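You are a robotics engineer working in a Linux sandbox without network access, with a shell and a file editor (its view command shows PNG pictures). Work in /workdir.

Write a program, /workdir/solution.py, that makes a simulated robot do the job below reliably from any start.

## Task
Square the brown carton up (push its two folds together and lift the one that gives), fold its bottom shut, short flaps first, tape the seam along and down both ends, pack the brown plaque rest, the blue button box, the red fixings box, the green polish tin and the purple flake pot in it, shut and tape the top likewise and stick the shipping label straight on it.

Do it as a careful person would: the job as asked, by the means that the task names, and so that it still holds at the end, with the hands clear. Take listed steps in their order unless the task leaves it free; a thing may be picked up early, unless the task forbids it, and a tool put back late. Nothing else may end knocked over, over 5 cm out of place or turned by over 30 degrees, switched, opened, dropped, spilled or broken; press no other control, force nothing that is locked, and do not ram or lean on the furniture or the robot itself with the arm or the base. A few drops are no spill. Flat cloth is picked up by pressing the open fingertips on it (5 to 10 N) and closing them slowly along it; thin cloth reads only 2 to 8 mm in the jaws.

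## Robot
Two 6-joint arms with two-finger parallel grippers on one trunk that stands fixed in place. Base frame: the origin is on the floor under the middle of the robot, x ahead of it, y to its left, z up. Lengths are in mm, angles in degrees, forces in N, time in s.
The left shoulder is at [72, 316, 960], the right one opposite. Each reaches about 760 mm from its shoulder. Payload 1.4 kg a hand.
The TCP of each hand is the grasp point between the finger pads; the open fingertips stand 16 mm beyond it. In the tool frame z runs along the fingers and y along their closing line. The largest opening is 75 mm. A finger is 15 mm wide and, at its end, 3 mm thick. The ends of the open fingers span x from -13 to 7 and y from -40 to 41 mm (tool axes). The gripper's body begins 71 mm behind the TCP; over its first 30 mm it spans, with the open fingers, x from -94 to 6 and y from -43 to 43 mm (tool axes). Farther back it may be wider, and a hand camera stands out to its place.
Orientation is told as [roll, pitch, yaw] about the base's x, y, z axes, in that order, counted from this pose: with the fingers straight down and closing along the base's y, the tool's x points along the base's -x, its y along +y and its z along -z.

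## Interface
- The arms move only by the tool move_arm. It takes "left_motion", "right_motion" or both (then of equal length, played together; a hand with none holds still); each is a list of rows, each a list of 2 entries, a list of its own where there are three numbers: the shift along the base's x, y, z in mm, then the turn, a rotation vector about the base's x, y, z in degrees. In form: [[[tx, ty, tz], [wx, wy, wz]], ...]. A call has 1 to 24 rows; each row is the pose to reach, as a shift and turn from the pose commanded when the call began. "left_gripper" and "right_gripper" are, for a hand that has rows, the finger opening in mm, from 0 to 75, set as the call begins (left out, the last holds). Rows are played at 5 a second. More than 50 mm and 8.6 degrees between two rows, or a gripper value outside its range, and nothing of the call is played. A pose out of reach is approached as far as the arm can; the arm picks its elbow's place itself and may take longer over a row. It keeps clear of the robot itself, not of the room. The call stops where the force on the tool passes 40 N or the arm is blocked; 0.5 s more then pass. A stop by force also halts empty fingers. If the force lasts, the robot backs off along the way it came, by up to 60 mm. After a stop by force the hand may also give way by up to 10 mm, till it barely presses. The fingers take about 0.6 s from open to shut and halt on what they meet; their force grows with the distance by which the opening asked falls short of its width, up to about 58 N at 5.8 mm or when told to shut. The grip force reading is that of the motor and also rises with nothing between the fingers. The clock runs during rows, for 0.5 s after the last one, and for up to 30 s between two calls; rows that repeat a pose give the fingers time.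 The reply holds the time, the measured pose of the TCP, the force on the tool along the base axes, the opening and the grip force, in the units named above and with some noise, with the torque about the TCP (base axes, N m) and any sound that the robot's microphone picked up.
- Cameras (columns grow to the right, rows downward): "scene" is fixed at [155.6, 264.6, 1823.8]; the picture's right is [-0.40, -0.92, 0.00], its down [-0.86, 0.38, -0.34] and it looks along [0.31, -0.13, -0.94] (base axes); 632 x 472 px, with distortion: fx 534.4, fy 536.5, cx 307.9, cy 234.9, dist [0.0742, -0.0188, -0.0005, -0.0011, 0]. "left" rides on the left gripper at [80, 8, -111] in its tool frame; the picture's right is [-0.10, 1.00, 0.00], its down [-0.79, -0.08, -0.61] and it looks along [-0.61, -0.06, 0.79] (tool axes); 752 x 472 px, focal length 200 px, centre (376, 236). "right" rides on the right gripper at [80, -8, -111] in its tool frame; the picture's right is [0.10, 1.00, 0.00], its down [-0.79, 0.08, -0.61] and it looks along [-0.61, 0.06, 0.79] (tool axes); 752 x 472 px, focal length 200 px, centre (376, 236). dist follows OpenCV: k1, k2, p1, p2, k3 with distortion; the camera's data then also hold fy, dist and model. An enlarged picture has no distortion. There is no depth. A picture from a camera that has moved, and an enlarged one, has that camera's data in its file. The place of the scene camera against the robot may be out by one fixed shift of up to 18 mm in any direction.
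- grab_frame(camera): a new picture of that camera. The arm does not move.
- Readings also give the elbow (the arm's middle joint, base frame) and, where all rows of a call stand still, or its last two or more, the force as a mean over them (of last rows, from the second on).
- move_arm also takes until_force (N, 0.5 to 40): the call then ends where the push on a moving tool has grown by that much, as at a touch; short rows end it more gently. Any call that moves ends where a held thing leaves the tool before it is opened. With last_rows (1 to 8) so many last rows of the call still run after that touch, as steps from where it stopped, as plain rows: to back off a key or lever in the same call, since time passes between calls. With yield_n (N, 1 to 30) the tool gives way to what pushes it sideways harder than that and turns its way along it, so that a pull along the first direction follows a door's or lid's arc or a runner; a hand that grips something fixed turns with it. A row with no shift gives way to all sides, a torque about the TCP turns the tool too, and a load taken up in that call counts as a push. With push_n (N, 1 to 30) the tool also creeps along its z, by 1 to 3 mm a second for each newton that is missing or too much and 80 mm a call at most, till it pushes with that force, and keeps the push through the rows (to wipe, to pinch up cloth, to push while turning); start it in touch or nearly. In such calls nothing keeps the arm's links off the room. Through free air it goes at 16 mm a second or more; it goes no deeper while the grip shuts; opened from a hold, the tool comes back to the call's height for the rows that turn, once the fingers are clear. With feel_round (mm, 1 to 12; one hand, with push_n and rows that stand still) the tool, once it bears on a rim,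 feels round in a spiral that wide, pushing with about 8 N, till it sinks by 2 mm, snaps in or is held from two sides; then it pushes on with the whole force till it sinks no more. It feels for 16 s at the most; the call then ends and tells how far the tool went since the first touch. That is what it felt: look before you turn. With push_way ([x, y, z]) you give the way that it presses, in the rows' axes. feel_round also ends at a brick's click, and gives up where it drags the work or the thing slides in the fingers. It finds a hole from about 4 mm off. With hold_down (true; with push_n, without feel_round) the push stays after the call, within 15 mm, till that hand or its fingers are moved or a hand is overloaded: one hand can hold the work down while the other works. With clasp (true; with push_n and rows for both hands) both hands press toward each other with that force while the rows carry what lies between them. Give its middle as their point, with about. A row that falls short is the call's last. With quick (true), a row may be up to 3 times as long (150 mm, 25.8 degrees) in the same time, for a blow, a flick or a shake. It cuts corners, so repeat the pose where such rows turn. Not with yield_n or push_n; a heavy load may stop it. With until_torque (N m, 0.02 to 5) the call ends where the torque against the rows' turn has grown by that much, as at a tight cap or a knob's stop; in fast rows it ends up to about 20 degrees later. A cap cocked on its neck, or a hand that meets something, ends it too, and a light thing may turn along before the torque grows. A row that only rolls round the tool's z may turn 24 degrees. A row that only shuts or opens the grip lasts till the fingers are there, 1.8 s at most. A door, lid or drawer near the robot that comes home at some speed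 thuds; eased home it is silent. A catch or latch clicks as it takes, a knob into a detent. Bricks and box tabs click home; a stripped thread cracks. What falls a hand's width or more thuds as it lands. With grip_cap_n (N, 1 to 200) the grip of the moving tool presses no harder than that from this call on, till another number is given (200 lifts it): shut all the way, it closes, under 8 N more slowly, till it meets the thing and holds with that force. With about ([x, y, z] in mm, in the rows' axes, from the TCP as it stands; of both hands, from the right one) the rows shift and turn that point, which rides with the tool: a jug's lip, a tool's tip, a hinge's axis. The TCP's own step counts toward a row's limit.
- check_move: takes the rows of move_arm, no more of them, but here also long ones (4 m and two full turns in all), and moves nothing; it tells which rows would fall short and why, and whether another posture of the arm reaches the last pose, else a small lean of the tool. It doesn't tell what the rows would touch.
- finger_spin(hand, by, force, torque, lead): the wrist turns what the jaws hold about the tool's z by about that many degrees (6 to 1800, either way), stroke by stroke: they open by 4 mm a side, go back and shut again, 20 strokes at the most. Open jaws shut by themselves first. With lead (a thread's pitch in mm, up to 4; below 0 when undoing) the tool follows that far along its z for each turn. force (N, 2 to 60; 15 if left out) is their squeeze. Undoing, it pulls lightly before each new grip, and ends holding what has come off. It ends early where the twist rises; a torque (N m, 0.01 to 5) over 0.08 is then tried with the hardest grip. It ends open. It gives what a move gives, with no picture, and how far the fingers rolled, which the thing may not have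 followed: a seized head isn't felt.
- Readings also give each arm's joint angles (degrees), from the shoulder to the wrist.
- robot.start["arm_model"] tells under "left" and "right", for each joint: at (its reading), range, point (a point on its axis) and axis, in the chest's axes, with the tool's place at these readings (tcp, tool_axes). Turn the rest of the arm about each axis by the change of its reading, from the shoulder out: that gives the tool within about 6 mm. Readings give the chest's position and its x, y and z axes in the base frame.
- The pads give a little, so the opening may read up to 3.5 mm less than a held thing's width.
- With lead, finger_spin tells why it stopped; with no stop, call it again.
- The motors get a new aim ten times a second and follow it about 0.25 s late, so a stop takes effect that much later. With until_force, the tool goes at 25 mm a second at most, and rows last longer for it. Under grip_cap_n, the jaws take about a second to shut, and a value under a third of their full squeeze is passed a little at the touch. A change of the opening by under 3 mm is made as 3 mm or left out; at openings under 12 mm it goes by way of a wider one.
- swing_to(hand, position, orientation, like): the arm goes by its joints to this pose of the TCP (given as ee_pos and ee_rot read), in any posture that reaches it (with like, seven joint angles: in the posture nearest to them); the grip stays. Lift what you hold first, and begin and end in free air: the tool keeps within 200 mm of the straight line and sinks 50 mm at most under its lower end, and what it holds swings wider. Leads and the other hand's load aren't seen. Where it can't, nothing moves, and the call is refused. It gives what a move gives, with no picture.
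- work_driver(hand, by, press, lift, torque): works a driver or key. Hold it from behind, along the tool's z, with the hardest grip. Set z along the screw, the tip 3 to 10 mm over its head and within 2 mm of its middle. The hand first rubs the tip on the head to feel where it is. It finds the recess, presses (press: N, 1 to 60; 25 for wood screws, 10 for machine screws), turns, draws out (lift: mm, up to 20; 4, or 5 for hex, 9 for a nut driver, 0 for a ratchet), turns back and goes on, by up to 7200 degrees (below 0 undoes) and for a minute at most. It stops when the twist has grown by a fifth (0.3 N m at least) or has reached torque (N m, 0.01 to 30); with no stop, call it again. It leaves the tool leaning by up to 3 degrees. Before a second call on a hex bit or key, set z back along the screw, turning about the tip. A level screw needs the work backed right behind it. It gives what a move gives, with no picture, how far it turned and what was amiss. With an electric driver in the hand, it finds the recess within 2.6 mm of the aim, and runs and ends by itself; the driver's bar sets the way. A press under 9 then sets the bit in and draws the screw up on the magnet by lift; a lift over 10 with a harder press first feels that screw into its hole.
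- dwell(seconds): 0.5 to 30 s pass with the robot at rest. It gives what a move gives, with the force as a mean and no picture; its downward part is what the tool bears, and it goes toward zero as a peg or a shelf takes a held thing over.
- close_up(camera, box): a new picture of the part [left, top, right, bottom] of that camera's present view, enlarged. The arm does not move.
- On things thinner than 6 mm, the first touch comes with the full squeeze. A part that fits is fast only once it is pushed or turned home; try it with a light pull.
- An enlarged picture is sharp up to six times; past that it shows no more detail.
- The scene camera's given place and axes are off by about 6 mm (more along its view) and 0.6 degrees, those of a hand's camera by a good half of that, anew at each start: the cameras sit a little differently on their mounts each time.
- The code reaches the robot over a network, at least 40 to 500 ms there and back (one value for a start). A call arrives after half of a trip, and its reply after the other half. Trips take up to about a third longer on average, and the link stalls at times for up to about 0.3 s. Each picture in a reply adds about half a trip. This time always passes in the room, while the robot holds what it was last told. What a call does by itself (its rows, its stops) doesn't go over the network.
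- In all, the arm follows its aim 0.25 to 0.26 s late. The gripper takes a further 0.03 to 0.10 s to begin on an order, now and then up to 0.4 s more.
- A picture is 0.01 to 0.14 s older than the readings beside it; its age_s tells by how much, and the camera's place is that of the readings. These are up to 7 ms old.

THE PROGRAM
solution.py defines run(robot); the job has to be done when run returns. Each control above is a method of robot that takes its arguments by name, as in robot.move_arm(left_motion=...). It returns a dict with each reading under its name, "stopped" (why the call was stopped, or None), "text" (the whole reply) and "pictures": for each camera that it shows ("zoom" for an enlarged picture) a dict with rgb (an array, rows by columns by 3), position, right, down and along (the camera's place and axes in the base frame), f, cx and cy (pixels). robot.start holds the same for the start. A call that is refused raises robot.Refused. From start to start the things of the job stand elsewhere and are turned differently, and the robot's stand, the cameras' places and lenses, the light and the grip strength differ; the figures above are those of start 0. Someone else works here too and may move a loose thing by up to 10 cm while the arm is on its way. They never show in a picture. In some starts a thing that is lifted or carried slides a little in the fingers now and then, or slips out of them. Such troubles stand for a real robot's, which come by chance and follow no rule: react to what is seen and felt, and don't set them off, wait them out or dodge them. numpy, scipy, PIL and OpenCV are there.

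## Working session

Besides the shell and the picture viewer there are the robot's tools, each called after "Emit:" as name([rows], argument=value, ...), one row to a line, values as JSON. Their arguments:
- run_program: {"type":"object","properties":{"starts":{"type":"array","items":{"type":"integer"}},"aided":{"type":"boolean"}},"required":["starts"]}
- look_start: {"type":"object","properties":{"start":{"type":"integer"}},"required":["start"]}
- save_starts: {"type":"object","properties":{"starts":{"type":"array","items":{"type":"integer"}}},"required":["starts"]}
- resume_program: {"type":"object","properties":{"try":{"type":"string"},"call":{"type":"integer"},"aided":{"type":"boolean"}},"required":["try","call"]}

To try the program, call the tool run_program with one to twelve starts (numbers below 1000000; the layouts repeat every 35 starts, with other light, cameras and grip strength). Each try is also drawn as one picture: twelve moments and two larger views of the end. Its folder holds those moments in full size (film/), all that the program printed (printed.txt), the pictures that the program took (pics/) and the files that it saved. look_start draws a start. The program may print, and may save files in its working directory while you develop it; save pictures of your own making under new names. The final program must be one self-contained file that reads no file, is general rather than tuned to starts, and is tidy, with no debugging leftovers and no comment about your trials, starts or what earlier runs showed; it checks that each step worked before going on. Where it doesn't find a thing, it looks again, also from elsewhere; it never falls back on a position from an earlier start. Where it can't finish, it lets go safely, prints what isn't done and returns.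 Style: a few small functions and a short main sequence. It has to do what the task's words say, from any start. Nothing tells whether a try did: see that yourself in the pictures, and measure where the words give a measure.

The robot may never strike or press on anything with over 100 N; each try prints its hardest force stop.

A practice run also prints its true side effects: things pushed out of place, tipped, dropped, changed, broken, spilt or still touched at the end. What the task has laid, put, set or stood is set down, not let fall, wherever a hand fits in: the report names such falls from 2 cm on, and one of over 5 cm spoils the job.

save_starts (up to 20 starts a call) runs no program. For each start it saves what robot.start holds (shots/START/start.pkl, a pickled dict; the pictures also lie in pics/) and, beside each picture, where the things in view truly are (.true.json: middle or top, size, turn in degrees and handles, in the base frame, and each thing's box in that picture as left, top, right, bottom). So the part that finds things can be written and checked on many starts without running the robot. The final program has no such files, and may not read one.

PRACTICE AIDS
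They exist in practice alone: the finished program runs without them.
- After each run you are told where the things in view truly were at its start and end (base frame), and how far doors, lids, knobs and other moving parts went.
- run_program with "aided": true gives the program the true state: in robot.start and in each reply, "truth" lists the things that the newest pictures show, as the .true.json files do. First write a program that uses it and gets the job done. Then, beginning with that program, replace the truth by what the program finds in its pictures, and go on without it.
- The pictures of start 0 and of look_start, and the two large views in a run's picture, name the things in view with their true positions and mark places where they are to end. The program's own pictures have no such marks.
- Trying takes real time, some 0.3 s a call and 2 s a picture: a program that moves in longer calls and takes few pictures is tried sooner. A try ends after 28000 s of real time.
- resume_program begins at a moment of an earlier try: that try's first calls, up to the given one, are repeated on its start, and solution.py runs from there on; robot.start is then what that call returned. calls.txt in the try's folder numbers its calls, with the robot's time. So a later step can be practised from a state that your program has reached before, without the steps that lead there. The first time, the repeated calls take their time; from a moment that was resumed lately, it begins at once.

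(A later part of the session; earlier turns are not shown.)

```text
truly, at the start (base frame, mm): brown carton middle [427.0, 25.0, 742.0], turned -90.0 degrees; brown plaque rest middle [504.0, 271.0, 767.0], turned 131.0 degrees; brown carton inside top [382.0, 25.0, 828.0], turned -90.0 degrees; blue button box middle [715.0, 393.0, 769.0], turned 131.0 degrees; red fixings box middle [595.0, 402.0, 770.0], turned 131.0 degrees; green polish tin middle [587.0, 290.0, 766.0], turned 131.0 degrees; purple flake pot middle [661.0, 321.0, 774.0], turned 131.0 degrees; shipping label middle [407.0, -517.0, 830.0], turned -90.0 degrees; brown carton front bottom flap middle [333.0, 25.0, 742.0], turned to 0.0 degrees (shut 90.0, open 0.0); brown carton left bottom flap middle [337.0, 60.0, 749.0], turned to 0.0 degrees (shut 90.0, open 0.0); brown carton back bottom flap middle [333.0, -145.0, 752.0], turned to 0.0 degrees (shut 90.0, open 0.0); brown carton right bottom flap middle [337.0, -180.0, 745.0], turned to -0.0 degrees (shut 90.0, open 0.0); brown carton left wall middle [427.0, 60.0, 749.0], turned to 2.0 degrees (shut 90.0, open 0.0); brown carton back wall middle [427.0, -145.0, 752.0], turned to 178.0 degrees (shut 90.0, open 0.0); brown carton right wall middle [427.0, -180.0, 745.0], turned to 2.0 degrees (shut 90.0, open 0.0); brown carton left top flap middle [517.0, 60.0, 749.0], turned to 0.0 degrees (shut 90.0, open 0.0)
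truly, at the end (base frame, mm): brown carton middle [469.0, -141.0, 792.0], turned -169.0 degrees; brown plaque rest middle [488.0, -86.0, 759.0], turned 10.0 degrees; brown carton inside top [453.0, -56.0, 748.0], turned -169.0 degrees; blue button box middle [501.0, -19.0, 761.0], turned 9.0 degrees; green polish tin middle [371.0, -44.0, 758.0], turned -39.0 degrees; purple flake pot middle [425.0, -33.0, 765.0], turned -25.0 degrees; shipping label middle [407.0, -517.0, 830.0], turned -90.0 degrees; brown carton right top flap middle [375.0, -70.0, 839.0], turned to 90.0 degrees (shut 90.0, open 0.0); brown carton front top flap middle [461.0, -98.0, 843.0], turned to 90.2 degrees (shut 90.0, open 0.0); brown carton right wall middle [333.0, -78.0, 792.0], turned to 89.7 degrees (shut 90.0, open 0.0); red tape gun middle [476.0, -352.0, 784.0], turned 1.0 degrees; brown carton back top flap middle [444.0, -13.0, 843.0], turned to 90.3 degrees (shut 90.0, open 0.0); label feeder middle [433.0, -517.0, 792.0], turned -90.0 degrees; brown carton back wall middle [436.0, 30.0, 792.0], turned to 90.3 degrees (shut 90.0, open 0.0); packing board middle [452.0, -445.0, 747.0], turned -90.0 degrees; brown carton left top flap middle [530.0, -41.0, 839.0], turned to 90.0 degrees (shut 90.0, open 0.0)
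truly, parts that move: brown carton front bottom flap turns from 90 (shut) to 0 (open) degrees: 0 at the start, 0 to 90.3 on the way, 90 at the end; brown carton left bottom flap turns from 90 (shut) to 0 (open) degrees: 0 at the start, 0 to 144.7 on the way, 89.7 at the end; brown carton back bottom flap turns from 90 (shut) to 0 (open) degrees: 0 at the start, 0 to 90.3 on the way, 90 at the end; brown carton right bottom flap turns from 90 (shut) to 0 (open) degrees: -0 at the start, -0 to 142.9 on the way, 89.7 at the end; brown carton left wall turns from 90 (shut) to 0 (open) degrees: 2 at the start, 2 to 118.7 on the way, 89.7 at the end; brown carton back wall turns from 90 (shut) to 0 (open) degrees: 178 at the start, 45 to 178 on the way, 90.3 at the end; brown carton right wall turns from 90 (shut) to 0 (open) degrees: 2 at the start, 2 to 135 on the way, 89.7 at the end; brown carton left top flap turns from 90 (shut) to 0 (open) degrees: 0 at the start, -76.5 to 137.2 on the way, 90 at the end

start 15: the program ran to its end; ended at 1194 s after 501 calls; force stops 0; side effects: none; picture: runs/072_start15/film.png
truly, at the start (base frame, mm): brown carton middle [314.0, 56.0, 742.0], turned -90.0 degrees; brown plaque rest middle [645.0, 355.0, 767.0], turned -86.0 degrees; brown carton inside top [270.0, 56.0, 828.0], turned -90.0 degrees; blue button box middle [403.0, 382.0, 769.0], turned -86.0 degrees; red fixings box middle [494.0, 303.0, 770.0], turned -86.0 degrees; green polish tin middle [567.0, 389.0, 766.0], turned -86.0 degrees; purple flake pot middle [489.0, 408.0, 774.0], turned -86.0 degrees; shipping label middle [294.0, -481.0, 830.0], turned -89.0 degrees; brown carton back wall middle [313.0, -114.0, 752.0],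 turned to 178.0 degrees (shut 90.0, open 0.0); brown carton back bottom flap middle [220.0, -114.0, 752.0], turned to 0.0 degrees (shut 90.0, open 0.0); brown carton front bottom flap middle [221.0, 56.0, 742.0], turned to 0.0 degrees (shut 90.0, open 0.0); brown carton left wall middle [315.0, 91.0, 749.0], turned to 2.0 degrees (shut 90.0, open 0.0); brown carton left bottom flap middle [225.0, 91.0, 749.0], turned to 0.0 degrees (shut 90.0, open 0.0); brown carton right wall middle [313.0, -149.0, 745.0], turned to 2.0 degrees (shut 90.0, open 0.0); brown carton back top flap middle [407.0, -115.0, 752.0], turned to 0.0 degrees (shut 90.0, open 0.0); brown carton front top flap middle [408.0, 55.0, 742.0], turned to 0.0 degrees (shut 90.0, open 0.0)
truly, at the end (base frame, mm): brown carton middle [468.0, -126.0, 792.0], turned -168.0 degrees; brown plaque rest middle [487.0, -74.0, 759.0], turned 13.0 degrees; brown carton inside top [450.0, -41.0, 748.0], turned -168.0 degrees; red fixings box middle [385.0, -95.0, 762.0], turned -168.0 degrees; shipping label middle [294.0, -481.0, 830.0], turned -89.0 degrees; red tape gun middle [334.0, -323.0, 784.0], turned -1.0 degrees; brown carton right top flap middle [373.0, -57.0, 839.0], turned to 90.0 degrees (shut 90.0, open 0.0); brown carton front top flap middle [459.0, -84.0, 843.0], turned to 90.2 degrees (shut 90.0, open 0.0); label feeder middle [320.0, -480.0, 792.0], turned -89.0 degrees; brown carton right wall middle [330.0, -66.0, 792.0], turned to 89.9 degrees (shut 90.0, open 0.0); packing board middle [337.0, -408.0, 747.0], turned -89.0 degrees; brown carton back top flap middle [441.0, 2.0, 843.0], turned to 90.3 degrees (shut 90.0, open 0.0); brown carton back wall middle [432.0, 44.0, 792.0],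 turned to 90.1 degrees (shut 90.0, open 0.0); order board middle [515.0, 355.0, 747.0], turned -86.0 degrees; brown carton left top flap middle [527.0, -25.0, 839.0], turned to 90.0 degrees (shut 90.0, open 0.0); brown carton front bottom flap middle [459.0, -84.0, 742.0], turned to 90.0 degrees (shut 90.0, open 0.0)
truly, parts that move: brown carton back wall turns from 90 (shut) to 0 (open) degrees: 178 at the start, 45 to 178 on the way, 90.1 at the end; brown carton back bottom flap turns from 90 (shut) to 0 (open) degrees: 0 at the start, -0.3 to 90.4 on the way, 90 at the end; brown carton front bottom flap turns from 90 (shut) to 0 (open) degrees: 0 at the start, -0.1 to 90.4 on the way, 90 at the end; brown carton left wall turns from 90 (shut) to 0 (open) degrees: 2 at the start, 2 to 119.7 on the way, 89.9 at the end; brown carton left bottom flap turns from 90 (shut) to 0 (open) degrees: 0 at the start, 0 to 145.8 on the way, 89.7 at the end; brown carton right wall turns from 90 (shut) to 0 (open) degrees: 2 at the start, 2 to 135 on the way, 89.9 at the end; brown carton back top flap turns from 90 (shut) to 0 (open) degrees: 0 at the start, -0.5 to 90.3 on the way, 90.3 at the end; brown carton front top flap turns from 90 (shut) to 0 (open) degrees: 0 at the start, -7.9 to 90.3 on the way, 90.2 at the end

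start 16: the program ran to its end; ended at 1481 s after 584 calls; force stops 0; side effects: none; picture: runs/072_start16/film.png
truly, at the start (base frame, mm): brown carton middle [420.0, 75.0, 742.0], turned -94.0 degrees; brown plaque rest middle [467.0, 515.0, 767.0], turned 34.0 degrees; brown carton inside top [375.0, 78.0, 828.0], turned -94.0 degrees; blue button box middle [564.0, 291.0, 769.0], turned 34.0 degrees; red fixings box middle [587.0, 409.0, 770.0], turned 34.0 degrees; green polish tin middle [476.0, 431.0, 766.0], turned 34.0 degrees; purple flake pot middle [498.0, 353.0, 774.0], turned 34.0 degrees; shipping label middle [344.0, -437.0, 830.0], turned -91.0 degrees; brown carton back bottom flap middle [313.0, -87.0, 752.0], turned to 0.0 degrees (shut 90.0, open 0.0); brown carton right bottom flap middle [314.0, -123.0, 745.0], turned to -0.0 degrees (shut 90.0, open 0.0); brown carton front bottom flap middle [326.0, 82.0, 742.0], turned to 0.0 degrees (shut 90.0, open 0.0); brown carton left bottom flap middle [333.0, 117.0, 749.0], turned to 0.0 degrees (shut 90.0, open 0.0); brown carton back wall middle [407.0, -95.0, 752.0], turned to 178.0 degrees (shut 90.0, open 0.0); brown carton left wall middle [423.0, 110.0, 749.0], turned to 2.0 degrees (shut 90.0, open 0.0); brown carton back top flap middle [500.0, -102.0, 752.0], turned to 0.0 degrees (shut 90.0, open 0.0); brown carton front top flap middle [513.0, 68.0, 742.0], turned to 0.0 degrees (shut 90.0, open 0.0)
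truly, at the end (base frame, mm): brown carton middle [290.0, -130.0, 792.0], turned 167.0 degrees; brown carton inside top [309.0, -45.0, 748.0], turned 167.0 degrees; blue button box middle [364.0, -61.0, 761.0], turned 167.0 degrees; shipping label middle [344.0, -437.0, 830.0], turned -91.0 degrees; brown carton front top flap middle [299.0, -88.0, 843.0], turned to 90.3 degrees (shut 90.0, open 0.0); red tape gun middle [393.0, -280.0, 784.0], turned -2.0 degrees; label feeder middle [370.0, -437.0, 792.0], turned -91.0 degrees; brown carton left top flap middle [385.0, -63.0, 839.0], turned to 90.0 degrees (shut 90.0, open 0.0); packing board middle [391.0, -365.0, 747.0], turned -91.0 degrees; brown carton back top flap middle [318.0, -3.0, 843.0], turned to 90.2 degrees (shut 90.0, open 0.0); brown carton right top flap middle [232.0, -28.0, 839.0], turned to 90.0 degrees (shut 90.0, open 0.0); brown carton back wall middle [328.0, 40.0, 792.0], turned to 90.3 degrees (shut 90.0, open 0.0); brown carton left wall middle [427.0, -72.0, 792.0], turned to 89.7 degrees (shut 90.0, open 0.0); brown carton front bottom flap middle [299.0, -88.0, 742.0], turned to 90.0 degrees (shut 90.0, open 0.0); order board middle [532.0, 402.0, 747.0], turned 34.0 degrees; brown carton left bottom flap middle [385.0, -63.0, 745.0], turned to 89.7 degrees (shut 90.0, open 0.0)
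truly, parts that move: brown carton back bottom flap turns from 90 (shut) to 0 (open) degrees: 0 at the start, 0 to 90.3 on the way, 90 at the end; brown carton right bottom flap turns from 90 (shut) to 0 (open) degrees: -0 at the start, -0 to 144.2 on the way, 89.7 at the end; brown carton front bottom flap turns from 90 (shut) to 0 (open) degrees: 0 at the start, 0 to 90.3 on the way, 90 at the end; brown carton left bottom flap turns from 90 (shut) to 0 (open) degrees: 0 at the start, 0 to 143.6 on the way, 89.7 at the end; brown carton back wall turns from 90 (shut) to 0 (open) degrees: 178 at the start, 45 to 178 on the way, 90.3 at the end; brown carton left wall turns from 90 (shut) to 0 (open) degrees: 2 at the start, 2 to 135 on the way, 89.7 at the end; brown carton back top flap turns from 90 (shut) to 0 (open) degrees: 0 at the start, 0 to 90.3 on the way, 90.2 at the end; brown carton front top flap turns from 90 (shut) to 0 (open) degrees: 0 at the start, -6.5 to 90.3 on the way, 90.3 at the end

start 17: the program ran to its end; ended at 1364 s after 593 calls; force stops 0; side effects: none; picture: runs/072_start17/film.png
truly, at the start (base frame, mm): brown plaque rest middle [453.0, 349.0, 767.0], turned 97.0 degrees; brown carton inside top [489.0, 95.0, 828.0], turned -94.0 degrees; blue button box middle [697.0, 335.0, 769.0], turned 97.0 degrees; red fixings box middle [601.0, 408.0, 770.0], turned 97.0 degrees; green polish tin middle [532.0, 319.0, 766.0], turned 97.0 degrees; purple flake pot middle [612.0, 304.0, 774.0], turned 97.0 degrees; shipping label middle [449.0, -467.0, 830.0], turned -93.0 degrees; brown carton back bottom flap middle [429.0, -71.0, 752.0], turned to 0.0 degrees (shut 90.0, open 0.0); brown carton right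 bottom flap middle [430.0, -107.0, 745.0], turned to -0.0 degrees (shut 90.0, open 0.0); brown carton front bottom flap middle [440.0, 98.0, 742.0], turned to 0.0 degrees (shut 90.0, open 0.0); brown carton left bottom flap middle [446.0, 133.0, 749.0], turned to 0.0 degrees (shut 90.0, open 0.0); brown carton back wall middle [522.0, -77.0, 752.0], turned to 178.0 degrees (shut 90.0, open 0.0); brown carton right wall middle [520.0, -113.0, 745.0], turned to 2.0 degrees (shut 90.0, open 0.0); brown carton left wall middle [536.0, 127.0, 749.0], turned to 2.0 degrees (shut 90.0, open 0.0); brown carton back top flap middle [616.0, -83.0, 752.0], turned to 0.0 degrees (shut 90.0, open 0.0); brown carton right top flap middle [610.0, -118.0, 745.0], turned to -0.0 degrees (shut 90.0, open 0.0)
truly, at the end (base frame, mm): brown carton middle [469.0, -133.0, 792.0], turned -170.0 degrees; brown carton inside top [454.0, -47.0, 748.0], turned -170.0 degrees; blue button box middle [509.0, -14.0, 761.0], turned -172.0 degrees; green polish tin middle [371.0, -39.0, 758.0], turned -76.0 degrees; purple flake pot middle [428.0, -50.0, 765.0], turned -16.0 degrees; shipping label middle [449.0, -467.0, 830.0], turned -93.0 degrees; brown carton right top flap middle [377.0, -61.0, 839.0], turned to 90.0 degrees (shut 90.0, open 0.0); brown carton front top flap middle [462.0, -90.0, 843.0], turned to 90.2 degrees (shut 90.0, open 0.0); brown carton right wall middle [334.0, -68.0, 792.0], turned to 89.8 degrees (shut 90.0, open 0.0); red tape gun middle [507.0, -314.0, 784.0], turned -5.0 degrees; brown carton back top flap middle [446.0, -4.0, 843.0], turned to 90.3 degrees (shut 90.0, open 0.0); label feeder middle [475.0, -468.0, 792.0], turned -93.0 degrees; brown carton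 back wall middle [439.0, 38.0, 792.0], turned to 90.2 degrees (shut 90.0, open 0.0); brown carton left top flap middle [532.0, -34.0, 839.0], turned to 90.0 degrees (shut 90.0, open 0.0); packing board middle [498.0, -397.0, 747.0], turned -93.0 degrees; brown carton front bottom flap middle [462.0, -90.0, 742.0], turned to 90.0 degrees (shut 90.0, open 0.0)
truly, parts that move: brown carton back bottom flap turns from 90 (shut) to 0 (open) degrees: 0 at the start, 0 to 90.3 on the way, 90 at the end; brown carton right bottom flap turns from 90 (shut) to 0 (open) degrees: -0 at the start, -0 to 143.5 on the way, 89.7 at the end; brown carton front bottom flap turns from 90 (shut) to 0 (open) degrees: 0 at the start, 0 to 90.3 on the way, 90 at the end; brown carton left bottom flap turns from 90 (shut) to 0 (open) degrees: 0 at the start, 0 to 144.8 on the way, 89.7 at the end; brown carton back wall turns from 90 (shut) to 0 (open) degrees: 178 at the start, 45 to 178 on the way, 90.2 at the end; brown carton right wall turns from 90 (shut) to 0 (open) degrees: 2 at the start, 2 to 135 on the way, 89.8 at the end; brown carton left wall turns from 90 (shut) to 0 (open) degrees: 2 at the start, 2 to 118.5 on the way, 89.8 at the end; brown carton back top flap turns from 90 (shut) to 0 (open) degrees: 0 at the start, -0.6 to 90.3 on the way, 90.3 at the end

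start 18: the program ran to its end; ended at 1319 s after 559 calls; force stops 0; side effects: none; picture: runs/072_start18/film.png
truly, at the start (base frame, mm): brown carton middle [441.0, 124.0, 742.0], turned -103.0 degrees; brown plaque rest middle [525.0, 314.0, 767.0], turned -174.0 degrees; brown carton inside top [398.0, 134.0, 828.0], turned -103.0 degrees; blue button box middle [544.0, 557.0, 769.0], turned -174.0 degrees; red fixings box middle [468.0, 463.0, 770.0], turned -174.0 degrees; green polish tin middle [557.0, 393.0, 766.0], turned -174.0 degrees; purple flake pot middle [573.0, 472.0, 774.0], turned -174.0 degrees; shipping label middle [402.0, -403.0, 830.0], turned -93.0 degrees; brown carton back bottom flap middle [312.0, -21.0, 752.0], turned to 0.0 degrees (shut 90.0, open 0.0); brown carton right bottom flap middle [308.0, -56.0, 745.0], turned to -0.0 degrees (shut 90.0, open 0.0); brown carton back wall middle [404.0, -42.0, 752.0], turned to 178.0 degrees (shut 90.0, open 0.0); brown carton front bottom flap middle [350.0, 144.0, 742.0], turned to 0.0 degrees (shut 90.0, open 0.0); brown carton left bottom flap middle [361.0, 178.0, 749.0], turned to 0.0 degrees (shut 90.0, open 0.0); brown carton back top flap middle [495.0, -63.0, 752.0], turned to 0.0 degrees (shut 90.0, open 0.0); brown carton left wall middle [449.0, 158.0, 749.0], turned to 2.0 degrees (shut 90.0, open 0.0); red tape gun middle [453.0, -248.0, 784.0], turned -3.0 degrees
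truly, at the end (base frame, mm): brown carton middle [479.0, -139.0, 792.0], turned -169.0 degrees; brown plaque rest middle [499.0, -87.0, 759.0], turned 12.0 degrees; brown carton inside top [463.0, -54.0, 748.0], turned -169.0 degrees; shipping label middle [402.0, -403.0, 830.0], turned -93.0 degrees; brown carton right top flap middle [386.0, -68.0, 839.0], turned to 90.0 degrees (shut 90.0, open 0.0); brown carton front top flap middle [471.0, -97.0, 843.0], turned to 90.2 degrees (shut 90.0, open 0.0); label feeder middle [428.0, -405.0, 792.0], turned -93.0 degrees; red tape gun middle [454.0, -248.0, 784.0], turned -5.0 degrees; brown carton right wall middle [343.0, -76.0, 792.0], turned to 89.8 degrees (shut 90.0, open 0.0); packing board middle [451.0, -334.0, 747.0], turned -93.0 degrees; brown carton back top flap middle [455.0, -11.0, 843.0], turned to 90.3 degrees (shut 90.0, open 0.0); brown carton left top flap middle [540.0, -40.0, 839.0], turned to 90.0 degrees (shut 90.0, open 0.0); brown carton back wall middle [447.0, 31.0, 792.0], turned to 90.2 degrees (shut 90.0, open 0.0); brown carton front bottom flap middle [471.0, -97.0, 742.0], turned to 90.0 degrees (shut 90.0, open 0.0)
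truly, parts that move: brown carton back bottom flap turns from 90 (shut) to 0 (open) degrees: 0 at the start, 0 to 90.4 on the way, 90 at the end; brown carton right bottom flap turns from 90 (shut) to 0 (open) degrees: -0 at the start, -0 to 143.4 on the way, 89.7 at the end; brown carton back wall turns from 90 (shut) to 0 (open) degrees: 178 at the start, 45 to 178 on the way, 90.2 at the end; brown carton front bottom flap turns from 90 (shut) to 0 (open) degrees: 0 at the start, 0 to 90.4 on the way, 90 at the end; brown carton left bottom flap turns from 90 (shut) to 0 (open) degrees: 0 at the start, 0 to 144.1 on the way, 89.7 at the end; brown carton back top flap turns from 90 (shut) to 0 (open) degrees: 0 at the start, -0.2 to 90.3 on the way, 90.3 at the end; brown carton left wall turns from 90 (shut) to 0 (open) degrees: 2 at the start, 2 to 135 on the way, 89.8 at the end; brown carton left top flap turns from 90 (shut) to 0 (open) degrees: 0 at the start, -75.5 to 137.2 on the way, 90 at the end

start 20: the program ran to its end; ended at 389 s after 164 calls; force stops 0; side effects: none; picture: runs/072_start20/film.png
truly, at the start (base frame, mm): brown carton middle [439.0, 52.0, 742.0], turned -110.0 degrees; brown plaque rest middle [615.0, 378.0, 767.0], turned -75.0 degrees; brown carton inside top [397.0, 67.0, 828.0], turned -110.0 degrees; blue button box middle [371.0, 358.0, 769.0], turned -75.0 degrees; red fixings box middle [476.0, 299.0, 770.0], turned -75.0 degrees; green polish tin middle [532.0, 397.0, 766.0], turned -75.0 degrees; purple flake pot middle [451.0, 401.0, 774.0], turned -75.0 degrees; shipping label middle [405.0, -478.0, 830.0], turned -94.0 degrees; label feeder middle [431.0, -480.0, 792.0], turned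 -94.0 degrees; packing board middle [455.0, -409.0, 747.0], turned -94.0 degrees; red tape gun middle [459.0, -324.0, 784.0], turned -4.0 degrees; brown carton right wall middle [369.0, -141.0, 745.0], turned to 2.0 degrees (shut 90.0, open 0.0); brown carton right top flap middle [453.0, -172.0, 745.0], turned to -0.0 degrees (shut 90.0, open 0.0); brown carton right bottom flap middle [284.0, -110.0, 745.0], turned to -0.0 degrees (shut 90.0, open 0.0); brown carton back wall middle [381.0, -108.0, 752.0], turned to 178.0 degrees (shut 90.0, open 0.0); brown carton back top flap middle [469.0, -140.0, 752.0], turned to 0.0 degrees (shut 90.0, open 0.0)
truly, at the end (base frame, mm): brown carton middle [429.0, 76.0, 876.0], turned -168.0 degrees; brown plaque rest middle [615.0, 378.0, 767.0], turned -75.0 degrees; brown carton inside top [448.0, -9.0, 921.0], turned -168.0 degrees; blue button box middle [371.0, 358.0, 769.0], turned -75.0 degrees; red fixings box middle [476.0, 299.0, 770.0], turned -75.0 degrees; green polish tin middle [532.0, 397.0, 766.0], turned -75.0 degrees; purple flake pot middle [451.0, 401.0, 774.0], turned -75.0 degrees; shipping label middle [405.0, -478.0, 830.0], turned -94.0 degrees; brown carton back bottom flap middle [452.0, -61.0, 953.0], turned to 53.3 degrees (shut 90.0, open 0.0); brown carton front bottom flap middle [436.0, 42.0, 953.0], turned to 53.4 degrees (shut 90.0, open 0.0); brown carton right bottom flap middle [368.0, -28.0, 924.0], turned to 88.9 degrees (shut 90.0, open 0.0); brown carton back wall middle [460.0, -95.0, 876.0], turned to 92.3 degrees (shut 90.0, open 0.0); brown carton right wall middle [325.0, -36.0, 876.0], turned to 87.7 degrees (shut 90.0, open 0.0); brown carton left bottom flap middle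 [521.0, 9.0, 924.0], turned to 89.0 degrees (shut 90.0, open 0.0); label feeder middle [431.0, -480.0, 792.0], turned -94.0 degrees; brown carton front top flap middle [429.0, 74.0, 783.0], turned to 2.0 degrees (shut 90.0, open 0.0)
truly, parts that move: brown carton right wall turns from 90 (shut) to 0 (open) degrees: 2 at the start, 2 to 135 on the way, 87.7 at the end; brown carton right top flap turns from 90 (shut) to 0 (open) degrees: -0 at the start, -0 to -0 on the way, -0 at the end; brown carton right bottom flap turns from 90 (shut) to 0 (open) degrees: -0 at the start, -0 to 144.2 on the way, 88.9 at the end; brown carton back wall turns from 90 (shut) to 0 (open) degrees: 178 at the start, 45 to 178 on the way, 92.3 at the end; brown carton back top flap turns from 90 (shut) to 0 (open) degrees: 0 at the start, -0.3 to 3.6 on the way, 3.6 at the end; brown carton left bottom flap turns from 90 (shut) to 0 (open) degrees: 0 at the start, 0 to 143.7 on the way, 89 at the end; brown carton left wall turns from 90 (shut) to 0 (open) degrees: 2 at the start, 2 to 120.4 on the way, 87.7 at the end; brown carton front bottom flap turns from 90 (shut) to 0 (open) degrees: 0 at the start, 0 to 90.3 on the way, 53.4 at the end
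```

```bash
cd /workdir; cp -r dev/src dev/src_bak_072; ./L 'EXC|Giving|Backing|labelled' | cut -c1-210
```

```text
## 072_start2
Backing off: stopped in row 1 (right hand): the force on the tool passed its limit at 40 N (the readings are from after the stop); the commanded pose is now the measured one
Giving up: the carton cannot be slid into place. Not done: shut and tape its top, label it.
EXC failed ['run:1356', 'g:1414', 'shut_top:1147', 'shut_and_tape:1124', 'g:1414', 'bring:972']
## 072_start4
Giving up: the label does not lie straight on the carton. Not done: label it.
EXC failed ['run:1356', 'g:1414', 'label:1332']
## 072_start6
Backing off: stopped in row 3 (left hand): the held thing left the tool; the commanded pose is now the measured one
Giving up: no whole strip of tape stays on the seam. Not done: shut and tape its top, label it.
EXC failed ['run:1356', 'g:1414', 'shut_top:1147', 'shut_and_tape:1137']
## 072_start8
Giving up: no whole strip of tape stays on the seam. Not done: shut and tape its top, label it.
EXC failed ['run:1356', 'g:1414', 'shut_top:1147', 'shut_and_tape:1137']
## 072_start9
Giving up: no whole strip of tape stays on the seam. Not done: shut and tape its top, label it.
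EXC failed ['run:1356', 'g:1414', 'shut_top:1147', 'shut_and_tape:1137']
## 072_start12
Giving up: stopped in row 14 (right hand): the held thing left the tool; the commanded pose is now the measured one. Not done: shut and tape its top, label it.
EXC failed ['g:1414', 'shut_top:1147', 'shut_and_tape:1133', 'put_back:367', 'move:338', 'play:318', 'check:323']
## 072_start13
Giving up: the brown plaque rest cannot be gripped. Not done: pack it, shut and tape its top, label it.
EXC failed ['run:1356', 'g:1414', 'pack:1278', 'pack_item:1263', 'g:1414', 'take_item:1240']
## 072_start15
Backing off: a pose is out of reach
Backing off: a pose is out of reach
Backing off: a pose is out of reach
Giving up: no whole strip of tape stays on the seam. Not done: shut and tape its top, label it.
EXC failed ['run:1356', 'g:1414', 'shut_top:1147', 'shut_and_tape:1137']
## 072_start16
Giving up: no whole strip of tape stays on the seam. Not done: shut and tape its top, label it.
EXC failed ['run:1356', 'g:1414', 'shut_top:1147', 'shut_and_tape:1137']
## 072_start17
Giving up: no whole strip of tape stays on the seam. Not done: shut and tape its top, label it.
EXC failed ['run:1356', 'g:1414', 'shut_top:1147', 'shut_and_tape:1137']
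## 072_start18
Giving up: no whole strip of tape stays on the seam. Not done: shut and tape its top, label it.
EXC failed ['run:1356', 'g:1414', 'shut_top:1147', 'shut_and_tape:1137']
## 072_start20
Backing off: stopped in row 6 (right hand): the held thing left the tool; the commanded pose is now the measured one
Giving up: the tape gun is not to be seen. Not done: shut and tape its bottom, stand it upright, pack it, shut and tape its top, label it.
EXC failed ['run:1356', 'g:1414', 'shut_bottom:1142', 'shut_and_tape:1131', 'g:1414', 'take_gun:1068', 'locate:774']
16:41:10
```

```bash
cd /workdir; ./T; for s in 2 13 4 6 8 9 12 15 16 17 18 20; do echo -n "$s: "; grep -E "HANDLE" runs/072_start$s/log.txt | awk '{printf "%s/%s/%s ", $3,$4,$5}'; echo; done | cut -c1-330; ./L 'SEE.* label' | cut -c1-200
```

```text
2 123: F | 135  50 [445.1   0.7 -78.2] 0.96  true [441   3 876] yaw -169  bb53 fb52 lb88 rb88 rw88
2 151: - - - r r - r - r S - - | 179  90 [449.2 -43.8 -78.2] 0.94  true [444 -43 876] yaw -168  bb90 fb90 lb90 rb90 rw87
2 332: - - - - - - - - - rS - - | 360  78 [ 561.7 -101.4  -95.8] 0.20  true [ 553 -138  792] yaw -97  bt52 ft42 rt87 rw89
4 129: - - - r r - r - r S - - | 157  90 [444.5 -44.4 -78.5] 0.93  true [448 -43 876] yaw -167  bb90 fb90 lb89 rb89 rw88
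4 327: - - - rS r - r - rS rS - - | 355  90 [447.8 -46.9 -77.8] 1.17  yaw -167  bt90 ft90 lt90 rt90 rw89
4 364: - - - r r - r - rS rS - - | 392  90 [448.9 -45.2 -77.8] 1.11  yaw -167  bt90 ft90 lt90 rt90 rw89
4 401: - - - r r - r - r rS - - | 429  90 [450.  -45.2 -78.1] 1.04  yaw -167  bt90 ft90 lt90 rt90 rw89
6 115: - - - - r - r - r S - - | 143  90 [446.3 -42.2 -78. ] 1.08  true [432 -35 876] yaw -166  bb90 fb90 lb90 rb90 rw88
6 152: - - - - r - r - r S - - | 180  90 [442.8 -44.5 -76.4] 1.10  true [430 -38 876] yaw -165  bb90 bt1 fb90 lb90 rb90 rw88
6 196: - - - - r - r - r S - - | 224  90 [445.5 -46.1 -79.4] 1.11  true [433 -40 876] yaw -168  bb90 bt1 fb90 lb90 rb90 rw88
6 233: - - - r r - r - r S - - | 261  90 [445.1 -55.1 -77.6] 0.93  true [431 -48 876] yaw -166  bb90 bt1 fb90 lb90 rb90 rw88
6 435: - - - - r - r - r rS - - | 463  90 [449.  -45.5 -77.2] 0.92  true [435 -35 792] yaw -166  bt90 ft90 lt90 rt90 rw89
6 479: - - - - r - r - r rS - - | 507  90 [447.2 -49.  -78.3] 1.18  true [436 -41 792] yaw -167  bt90 ft90 lt90 rt90 rw89
6 516: - - - - r - r - - rS - - | 544  90 [448.9 -50.  -78.9] 1.08  true [437 -41 792] yaw -167  bt90 ft90 lt90 rt90 rw89
6 553: - - - - r - r - - rS - - | 581  90 [449.5 -47.8 -79.7] 1.04  true [438 -42 792] yaw -168  bt90 ft90 lt90 rt90 rw89
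6 590: - - - - r - r - r rS - - | 618  90 [451.3 -49.9 -79.4] 1.14  true [439 -42 792] yaw -168  bt90 ft90 lt90 rt90 rw89
6 627: - - - - r - r - r rS - - | 655  90 [448.9 -55.6 -79.4] 1.10  true [436 -47 792] yaw -168  bt90 ft90 lt90 rt90 rw89
8 136: - - - r r r r - r S - - | 164  90 [448.5 -46.1 -79.4] 0.96  true [458 -54 876] yaw -170  bb90 bt1 fb90 lb91 rb90 rw88
8 333: - - - r r - r - rS rS - - | 361  90 [449.4 -47.4 -77.8] 0.98  true [460 -55 792] yaw -169  bt90 ft90 lt90 rt90 rw89
8 370: - - - - r - r - r rS - - | 398  90 [447.7 -50.3 -77.5] 1.00  true [459 -57 792] yaw -169  bt90 ft90 lt90 rt90 rw89
8 407: - - - - r - r - r rS - - | 435  90 [449.3 -52.5 -77.3] 1.03  true [461 -61 792] yaw -168  bt90 ft90 lt90 rt90 rw89
8 451: - - - - r - r - r rS - - | 479  90 [449.  -52.2 -78. ] 1.09  true [459 -61 792] yaw -170  bt90 ft90 lt90 rt90 rw89
8 488: - - - - r - r - r rS - - | 516  90 [449.6 -59.  -78.8] 1.00  true [459 -65 792] yaw -170  bt90 ft90 lt90 rt90 rw89
8 532: - - - r r - r - rS rS - - | 560  90 [451.3 -47.3 -78.7] 0.94  true [459 -57 792] yaw -171  bt90 ft90 lt90 rt90 rw89
9 116: - - - r r - r - r S - - | 144  90 [447.3 -44.5 -77.8] 0.95  true [443 -48 876] yaw -168  bb90 fb90 lb90 rb90 rw87
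9 321: - - - r r - r - rS rS - - | 349  90 [447.4 -48.4 -78.8] 1.02  true [446 -51 792] yaw -169  bt90 ft90 lt90 rt90 rw89
9 358: - - - - r - r - rS rS - - | 386  90 [445.6 -49.  -78.5] 0.95  true [445 -51 792] yaw -169  bt90 ft90 lt90 rt90 rw89
9 395: - - - r r r r - rS rS - - | 423  90 [446.7 -50.  -78.8] 1.02  true [445 -54 792] yaw -169  bt90 ft90 lt90 rt90 rw89
9 432: - - - - r - r - r rS - - | 460  90 [447.2 -51.8 -78.9] 1.02  true [446 -56 792] yaw -169  bt90 ft90 lt90 rt90 rw89
9 469: - - - r r - r - rS rS - - | 497  90 [447.2 -52.9 -78.9] 1.00  true [447 -56 792] yaw -169  bt90 ft90 lt90 rt90 rw89
9 506: - - - r r - r - rS rS - - | 534  90 [448.8 -52.9 -78.6] 1.03  true [448 -56 792] yaw -169  bt90 ft90 lt90 rt90 rw89
12 115: - - - r r - r - r S - - | 143  90 [445.1 -46.7 -79.7] 0.88  true [448 -53 876] yaw -170  bb90 fb90 lb90 rb90 rw88
12 312: - - - r r - r - rS rS - - | 340  90 [446.1 -45.6 -78.3] 0.96  true [449 -51 792] yaw -169  bt90 ft90 rt90 rw89
12 349: - - - r r - r - rS rS - - | 377  90 [447.9 -47.2 -77.7] 0.93  true [451 -53 792] yaw -169  bt90 ft90 rt90 rw89
12 386: - - - r r r r - rS rS - - TL
13 123: - - - - r - r - r S - - | 151  90 [447.3 -46.7 -80.5] 0.96  true [447 -50 876] yaw -171  bb90 fb90 lb90 rb90 rw88
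13 160: - - - r r - r - r S - - | 188  90 [445.6 -46.6 -80.8] 0.88  true [447 -50 876] yaw -171  bb90 fb90 lb90 rb90 rw88
15 122: - - - r r - r - r S - - | 150  90 [438.3 -46.2 -78.9] 1.07  true [444 -46 876] yaw -169  bb90 fb90 lb91 rb91 rw89
15 308: O | 319  50 [417.4   2.4 -76.1] 0.86  true [423   1 792] yaw -166  bt52 ft53 rt87 rw89
15 342: O | 353  50 [417.3   0.7 -75.8] 0.82  true [425   0 792] yaw -166  bt53 ft53 rt87 rw89
15 369: O | 380  50 [421.3   4.6 -75.2] 0.86  true [427   4 792] yaw -165  bt53 ft53 rt87 rw89
15 396: - - - r r - r - rS rS - - | 424  90 [441.  -42.9 -77.6] 0.81  true [449 -42 792] yaw -167  bt90 ft90 rt90 rw89
15 433: - - - r r - r - rS rS - - | 461  90 [443.2 -44.  -78.1] 0.86  true [449 -41 792] yaw -168  bt90 ft90 rt90 rw89
15 470: - - - r r - r - rS rS - - | 498  90 [443.2 -43.4 -78.7] 0.78  true [450 -41 792] yaw -168  bt90 ft90 rt90 rw89
16 136: - - - r r - r - r S - - | 164  90 [447.9 -47.3 -80.5] 0.80  true [451 -54 876] yaw -171  bb90 fb90 lb90 rb90 rw88
16 324: - - - - - - - - - rS - - | 352  78 [543.2  72.9 -82.1] 0.14  yaw -121  bt52 ft42 rb89 rt87 rw89
16 383: - - - - - - - - - - - - | 411  50 [474.5  -2.  -79.9] 0.15  yaw -125  bt52 ft43 rb89 rt87 rw89
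16 438: - - - r r - r - rS rS - - | 466  90 [446.1 -46.2 -78.5] 1.18  yaw -170  bt90 ft90 lt90 rt90 rw89
16 475: - - - - r - r - - rS - - | 503  90 [447.8 -47.4 -78.5] 0.87  yaw -170  bt90 ft90 lt90 rt90 rw89
16 512: - - - - r - r - rS rS - - | 540  90 [449.  -49.5 -78.2] 1.15  yaw -170  bt90 ft90 lt90 rt90 rw89
16 549: - - - r r S - - - - - - | 577  78 [386.2 -55.2 -99.6] 0.34  yaw 167  bt90 ft90 lt90 rt90
17 123: - - - - r - r - r S - - | 151  90 [445.6 -45.  -80.4] 1.06  true [452 -42 876] yaw -170  bb90 bt1 fb90 lb90 rb90 rw88
17 160: - - - r r - r - r S - - | 188  90 [445.6 -45.1 -80.3] 1.07  true [453 -43 876] yaw -170  bb90 bt1 fb90 lb90 rb90 rw88
17 354: - - - - - - - - - - - - | 382  78 [557.  -70.8 -95.5] 0.14  true [ 600 -114  792] yaw -95  bt53 ft42 rt87 rw89
17 414: - - - - r - r - r rS - - | 442  90 [443.8 -45.6 -79.1] 1.40  true [450 -43 792] yaw -169  bt90 ft90 lt90 rt90 rw89
17 451: - - - r r - r - rS rS - - | 479  90 [444.9 -46.8 -78.6] 1.09  true [451 -44 792] yaw -169  bt90 ft90 lt90 rt90 rw89
17 488: - - - - r - r - - rS - - | 516  90 [444.9 -47.4 -78.9] 1.36  true [452 -45 792] yaw -169  bt90 ft90 lt90 rt90 rw89
17 525: - - - - r - rS - - rS - - | 553  90 [447.  -48.5 -78.8] 0.97  true [453 -47 792] yaw -170  bt90 ft90 lt90 rt90 rw89
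17 562: - - - - r - r - rS rS - - | 590  90 [447.6 -50.1 -80.3] 1.33  true [454 -47 792] yaw -170  bt90 ft90 lt90 rt90 rw89
18 122: - - - r r - r - r S - - | 150  90 [443.2 -47.3 -77.4] 0.91  true [456 -45 876] yaw -167  bb90 fb90 lb91 rb90 rw89
18 310: - - - - r - r - r rS - - | 338  90 [447.2 -46.1 -76.8] 0.95  yaw -168  bt90 ft90 lt90 rt90 rw89
18 354: - - - - r - r - rS rS - - | 382  90 [448.9 -50.1 -76.6] 0.86  yaw -168  bt90 ft90 lt90 rt90 rw89
18 398: - - - r r - r - rS rS - - | 426  90 [447.3 -50.5 -78.4] 0.87  yaw -170  bt90 ft90 lt90 rt90 rw89
18 435: - - - r r - r - rS rS - - | 475  90 [451.9 -57.9 -79.8] 0.92  yaw -170  bt90 ft90 lt90 rt90 rw89
18 491: - - - r r - r - rS rS - - | 519  90 [447.8 -53.3 -78.1] 0.90  yaw -169  bt90 ft90 lt90 rt90 rw89
18 528: - - - r r - r - rS rS - - | 556  90 [450.  -57.4 -79.1] 0.99  yaw -169  bt90 ft90 lt90 rt90 rw89
20 123: TL | 139  50 [444.7   4.7 -76.7] 0.83  true [443   5 876] yaw -167  bb53 fb52 ft2 lb88 rb88 rw88
20 155:
2: 8129/0.00/0 7829/0.04/0 9355/0.34/0 9442/0.08/2 
13: 14908/0.00/0 14164/0.06/1 10907/0.27/0 10349/0.06/0 
4: 16516/0.00/0 15967/0.04/1 12050/0.27/0 11470/0.06/0 11475/0.12/0 10878/0.06/0 15689/0.44/0 15029/0.04/1 
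6: 12436/0.00/0 11940/0.04/1 12212/0.05/0 11734/0.04/1 11984/0.04/0 11514/0.04/2 12810/0.11/0 12302/0.04/1 12632/0.03/0 12175/0.04/1 12957/0.06/0 12271/0.05/1 12142/0.10/0 11627/0.04/1 12285/0.08/0 11730/0.05/1 13071/0.15/0 12503/0.04/1 13208/0.08/0 12625/0.05/1 
8: 9755/0.00/0 9057/0.07/1 8159/0.16/0 7407/0.09/1 11479/0.55/0 10965/0.05/1 10670/0.09/0 10164/0.05/1 11291/0.11/0 10827/0.04/1 11916/0.10/0 11236/0.06/1 8461/0.30/0 8040/0.05/1 
9: 10366/0.00/0 9937/0.04/0 10353/0.09/0 9687/0.06/1 12886/0.33/0 12179/0.06/1 10391/0.18/0 9765/0.06/0 13481/0.38/0 12513/0.07/1 10641/0.20/0 9986/0.06/0 10083/0.14/0 9317/0.08/1 
12: 9560/0.00/0 8769/0.08/1 9022/0.10/0 7709/0.15/0 9609/0.25/0 8533/0.11/0 9337/0.15/0 8242/0.12/0 
15: 9182/0.00/0 9302/0.08/0 9307/0.14/0 9688/0.12/0 9036/0.12/0 9584/0.14/0 9213/0.11/0 9532/0.11/0 
16: 8621/0.00/0 7806/0.09/0 9832/0.27/0 9029/0.09/1 9408/0.11/0 9117/0.12/1 9260/0.17/0 8648/0.11/0 10215/0.23/0 9192/0.10/1 9171/0.15/0 8927/0.13/1 9397/0.13/0 8874/0.12/2 
17: 11891/0.00/0 11166/0.06/1 8818/0.31/0 8225/0.07/0 12232/0.49/0 11491/0.06/2 12082/0.09/0 11429/0.06/1 9086/0.30/0 8419/0.08/0 12097/0.44/0 11413/0.06/1 11686/0.09/0 10939/0.07/1 9342/0.23/0 8537/0.09/1 
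18: 8201/0.00/0 7112/0.14/0 9624/0.38/0 8433/0.12/1 8476/0.08/0 8093/0.05/1 8384/0.22/0 7321/0.13/0 9573/0.33/0 4980/0.71/31 8424/1.34/0 7301/0.13/0 9298/0.34/0 8176/0.13/1 8100/0.23/0 6962/0.14/0 
20: 9950/0.00/0 8925/0.10/0 
## 072_start2
## 072_start4
SEE 432 t1106 label on the feeder [ 450.4 -419.2    1.4] off [ 1.7 -1.7 -0.7] s2.66 cpu0 true [456.0, -414.0, 830.0] yaw -88.0 tilt 0
SEE 438 t1120 label on the feeder [ 476.1 -440.9    2. ] off [ 25.7 -21.7   0.6] s0.98 cpu0 true [429.0, -417.0, 932.0] yaw -88.0 tilt 45
SEE 444 t1134 label on the feeder [ 484.5 -426.2    2. ] off [ 8.3 14.7  0. ] s0.81 cpu0 true [404.0, -424.0, 926.0] yaw -89.0 tilt 70
SEE 461 t1172 label stuck on [491.9 -91.9  13.7] off [ 34.  -12.6   0.7] s0.75 cpu1 true [439.0, -122.0, 843.0] yaw 180.0 tilt 0
SEE 465 t1175 label stuck on [ 405.5 -114.4   12.4] off [-52.5 -35.1  -0.7] s1.13 cpu1 true [439.0, -122.0, 843.0] yaw 180.0 tilt 0
## 072_start6
## 072_start8
## 072_start9
## 072_start12
## 072_start13
## 072_start15
## 072_start16
## 072_start17
## 072_start18
## 072_start20
16:41:10
```

```bash
cd /workdir; cat > G <<'E'
#!/bin/bash
# G run first last : log lines for calls first..last
awk -v a=$2 -v b=$3 '{n=($1=="."||$1=="SEE"||$1=="NOTE"||$1=="=="||$1=="HANDLE"||$1=="TAPED"||$1=="snap")?$2:last; last=n; if(n>=a&&n<=b) print}' runs/$1/log.txt | sed 's/  */ /g; s/\[ /[/g' | cut -c1-${4:-190}
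E
chmod +x G; ./G 072_start17 354 380; ./G 072_start9 321 350
```

```text
SEE 354 t789 carton 90 [445.5 -44.4 -77.4] off [-0.6 1.7 0.3] s1.15 cpu1 true [452 -41 792] yaw -167 tilt 90 bb90 bt88 fb90 ft90 lt90 rb89 rt90 rw89
== 354 t789 real 1158 take_gun
 . 355 t793 take_gun:1067 r [438 -325 215] e[0 1 1] F[-4 0 -1] w55
SEE 356 t793 tape gun -15 [502.6 -312.7 -5.4] off [7.8 0. -0.6] s1.74 cpu1
 . 357 t797 take_gun:1071 r [441 -325 32] e[-6 1 3] F[-2 1 6] w55
 . 358 t799 take_gun:1072 r [442 -326 32] e[-4 0 3] F[-5 -1 7] w22
 HANDLE 359 12232 0.49 0
 . 360 t802 take_gun:1074 r [448 -327 248] e[2 -2 4] F[-2 1 -5] w22
 HANDLE 361 11491 0.06 2
 . 362 t806 run_tape:1094 r [589 -235 148] e[-3 -11 -4] F[2 -1 -4] w22
 . 363 t808 run_tape:1095 r [598 -12 155] e[1 -1 8] F[-1 -1 -3] w22
 . 364 t810 run_tape:1096 l [436 -55 101] e[-2 -1 -8] F[3 1 15] w0 r [592 -13 46] e[-2 -2 7] F[2 0 -4] w22
 . 365 t814 run_tape:1097 l [441 -51 103] e[4 3 -6] F[-2 -6 10] w0 r [576 -18 87] e[-1 -3 -10] F[6 2 -6] w22
 . 366 t818 run_tape:1098 l [436 -55 101] e[-2 -1 -8] F[2 1 14] w0 r [502 -33 114] e[8 0 -5] F[3 -2 6] w22
 . 367 t821 run_tape:1099 l [418 4 102] e[-6 2 -7] F[-2 7 18] w0
 . 368 t826 run_tape:1100 l [418 4 103] e[-7 2 -6] F[-2 7 18] w0 r [304 -78 102] e[-5 -3 9] F[0 0 -2] w22
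 . 369 t827 run_tape:1100 l [418 4 103] e[-7 2 -6] F[-2 7 18] w0 r [307 -81 87] e[-2 -6 -6] F[0 0 -3] w22
 . 370 t830 run_tape:1101 l [406 -5 101] e[-19 -7 -8] F[5 5 17] w0 r [322 -78 63] e[8 -4 1] F[-9 -2 -1] w22
 . 371 t832 run_tape:1102 l [406 -6 101] e[-18 -8 -8] F[6 2 15] w0 r [348 -69 68] e[35 5 21] F[-10 -2 -2] w22
 . 372 t834 run_tape:1103 l [414 -2 103] e[-11 -4 -6] F[0 -4 14] w0 r [296 -81 135] e[3 -3 -2] F[-1 0 -6] w22
 . 373 t836 run_tape:1104 l [426 102 186] e[2 0 -3] F[0 0 -1] w0 r [586 -226 151] e[-6 -1 -1] F[-4 3 -4] w22
 . 374 t840 put_back:366 r [503 -321 251] e[1 1 7] F[-7 0 -6] w22
 . 375 t845 put_back:367 r [436 -325 52] e[-3 1 6] F[0 0 -3] w22
 . 376 t846 put_back:369 r [432 -325 42] e[-6 1 -2] F[-3 0 -2] w22
 . 377 t847 put_back:370 r [436 -325 42] e[-3 1 -2] F[-1 0 -1] w55
 . 378 t849 put_back:371 r [447 -328 210] e[9 -2 -4] F[0 0 -1] w55
 . 379 t852 stand_back:571 l [333 269 371] e[3 -1 1] F[0 0 -1] w0 r [333 -271 369] e[3 -1 -1] F[1 1 2] w55
SEE 321 t776 carton 90 [446.2 -47.3 -79.1] off [-1.1 0. 0.8] s0.83 cpu2 true [445 -51 792] yaw -169 tilt 90 bb90 bt88 fb90 ft90 lt90 rt90 rw89
== 321 t776 real 1084 take_gun
 . 322 t781 take_gun:1067 r [433 -348 215] e[-3 3 1] F[-3 0 -1] w55
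SEE 323 t781 tape gun 0 [486.3 -330.5 1.7] off [-3.3 0. -1.2] s1.82 cpu2
 . 324 t786 take_gun:1071 r [431 -349 45] e[-1 1 1] F[1 0 1] w55
 . 325 t787 take_gun:1072 r [431 -349 45] e[-1 1 1] F[-5 1 2] w22
 HANDLE 326 10353 0.09 0
 . 327 t790 take_gun:1074 r [432 -350 247] e[0 0 3] F[1 0 -5] w22
 HANDLE 328 9687 0.06 1
 . 329 t795 run_tape:1094 r [586 -239 149] e[-1 -7 -3] F[2 -1 -3] w22
 . 330 t797 run_tape:1095 r [606 -17 158] e[8 1 11] F[-6 0 -4] w22
 . 331 t799 run_tape:1096 l [437 -57 101] e[-1 0 -8] F[4 0 14] w0 r [594 -20 46] e[-1 -1 7] F[2 0 -3] w22
 NOTE 332 ['heard: rip']
 . 332 t803 run_tape:1097 l [443 -53 103] e[5 4 -6] F[-4 -6 10] w0 r [577 -24 86] e[-2 -3 -11] F[5 1 -6] w22
 NOTE 333 ['heard: rip, rip']
 . 333 t808 run_tape:1098 l [438 -57 101] e[0 0 -8] F[2 1 13] w0 r [507 -36 117] e[12 2 -2] F[4 0 5] w22
 . 334 t810 run_tape:1099 l [420 2 102] e[-7 2 -7] F[-1 5 16] w0
 NOTE 335 ['heard: rip, rip, rip']
 . 335 t816 run_tape:1100 l [419 1 102] e[-8 1 -7] F[-1 5 16] w0 r [304 -76 112] e[-5 -2 19] F[0 -1 -3] w22
 . 336 t817 run_tape:1100 l [419 1 102] e[-8 1 -7] F[-2 5 16] w0 r [310 -79 86] e[1 -5 -7] F[-1 1 -4] w22
 NOTE 337 ['heard: rip, snap, rip']
 . 337 t820 run_tape:1101 l [402 -7 100] e[-25 -7 -9] F[8 1 17] w0 r [321 -77 59] e[7 -4 -3] F[-10 -2 -1] w22
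 NOTE 338 ['heard: rip, snap']
 . 338 t822 run_tape:1102 l [403 -8 101] e[-24 -8 -8] F[3 4 17] w0 r [324 -62 67] e[11 11 20] F[-12 -1 1] w23
 . 339 t824 run_tape:1103 l [410 -5 103] e[-17 -5 -6] F[-1 -1 13] w0 r [295 -75 138] e[3 2 1] F[0 0 -6] w22
 . 340 t827 run_tape:1104 l [430 100 185] e[3 0 -4] F[0 0 -2] w0 r [585 -237 151] e[-2 -5 -1] F[-3 1 -5] w22
 . 341 t831 put_back:366 r [501 -337 251] e[3 2 7] F[-6 0 -6] w22
 . 342 t836 put_back:367 r [433 -352 52] e[-3 0 6] F[0 0 -3] w22
 . 343 t837 put_back:369 r [433 -350 46] e[-3 1 2] F[-3 -1 3] w22
 . 344 t839 put_back:370 r [433 -351 47] e[-3 1 3] F[0 0 1] w55
 . 345 t841 put_back:371 r [443 -351 213] e[8 0 -1] F[0 0 -1] w55
 . 346 t844 stand_back:571 l [333 269 370] e[3 -1 0] F[1 0 -1] w0 r [333 -271 370] e[3 -1 0] F[2 -1 0] w55
SEE 349 t844 carton 90 [447.4 -48.4 -78.8] off [1.2 -1.1 0.3] s1.02 cpu3 true [446 -51 792] yaw -169 tilt 90 bt90 ft90 lt90 rt90 rw89
== 349 t844 real 1205 bring
== 349 t844 real 1205 fold_long_flaps
 . 350 t851 fold_long_flaps:1031 l [423 53 163] e[-4 0 1] F[-3 0 1] w0 r [464 -152 160] e[-4 -2 -2] F[4 -1 -2] w0
```

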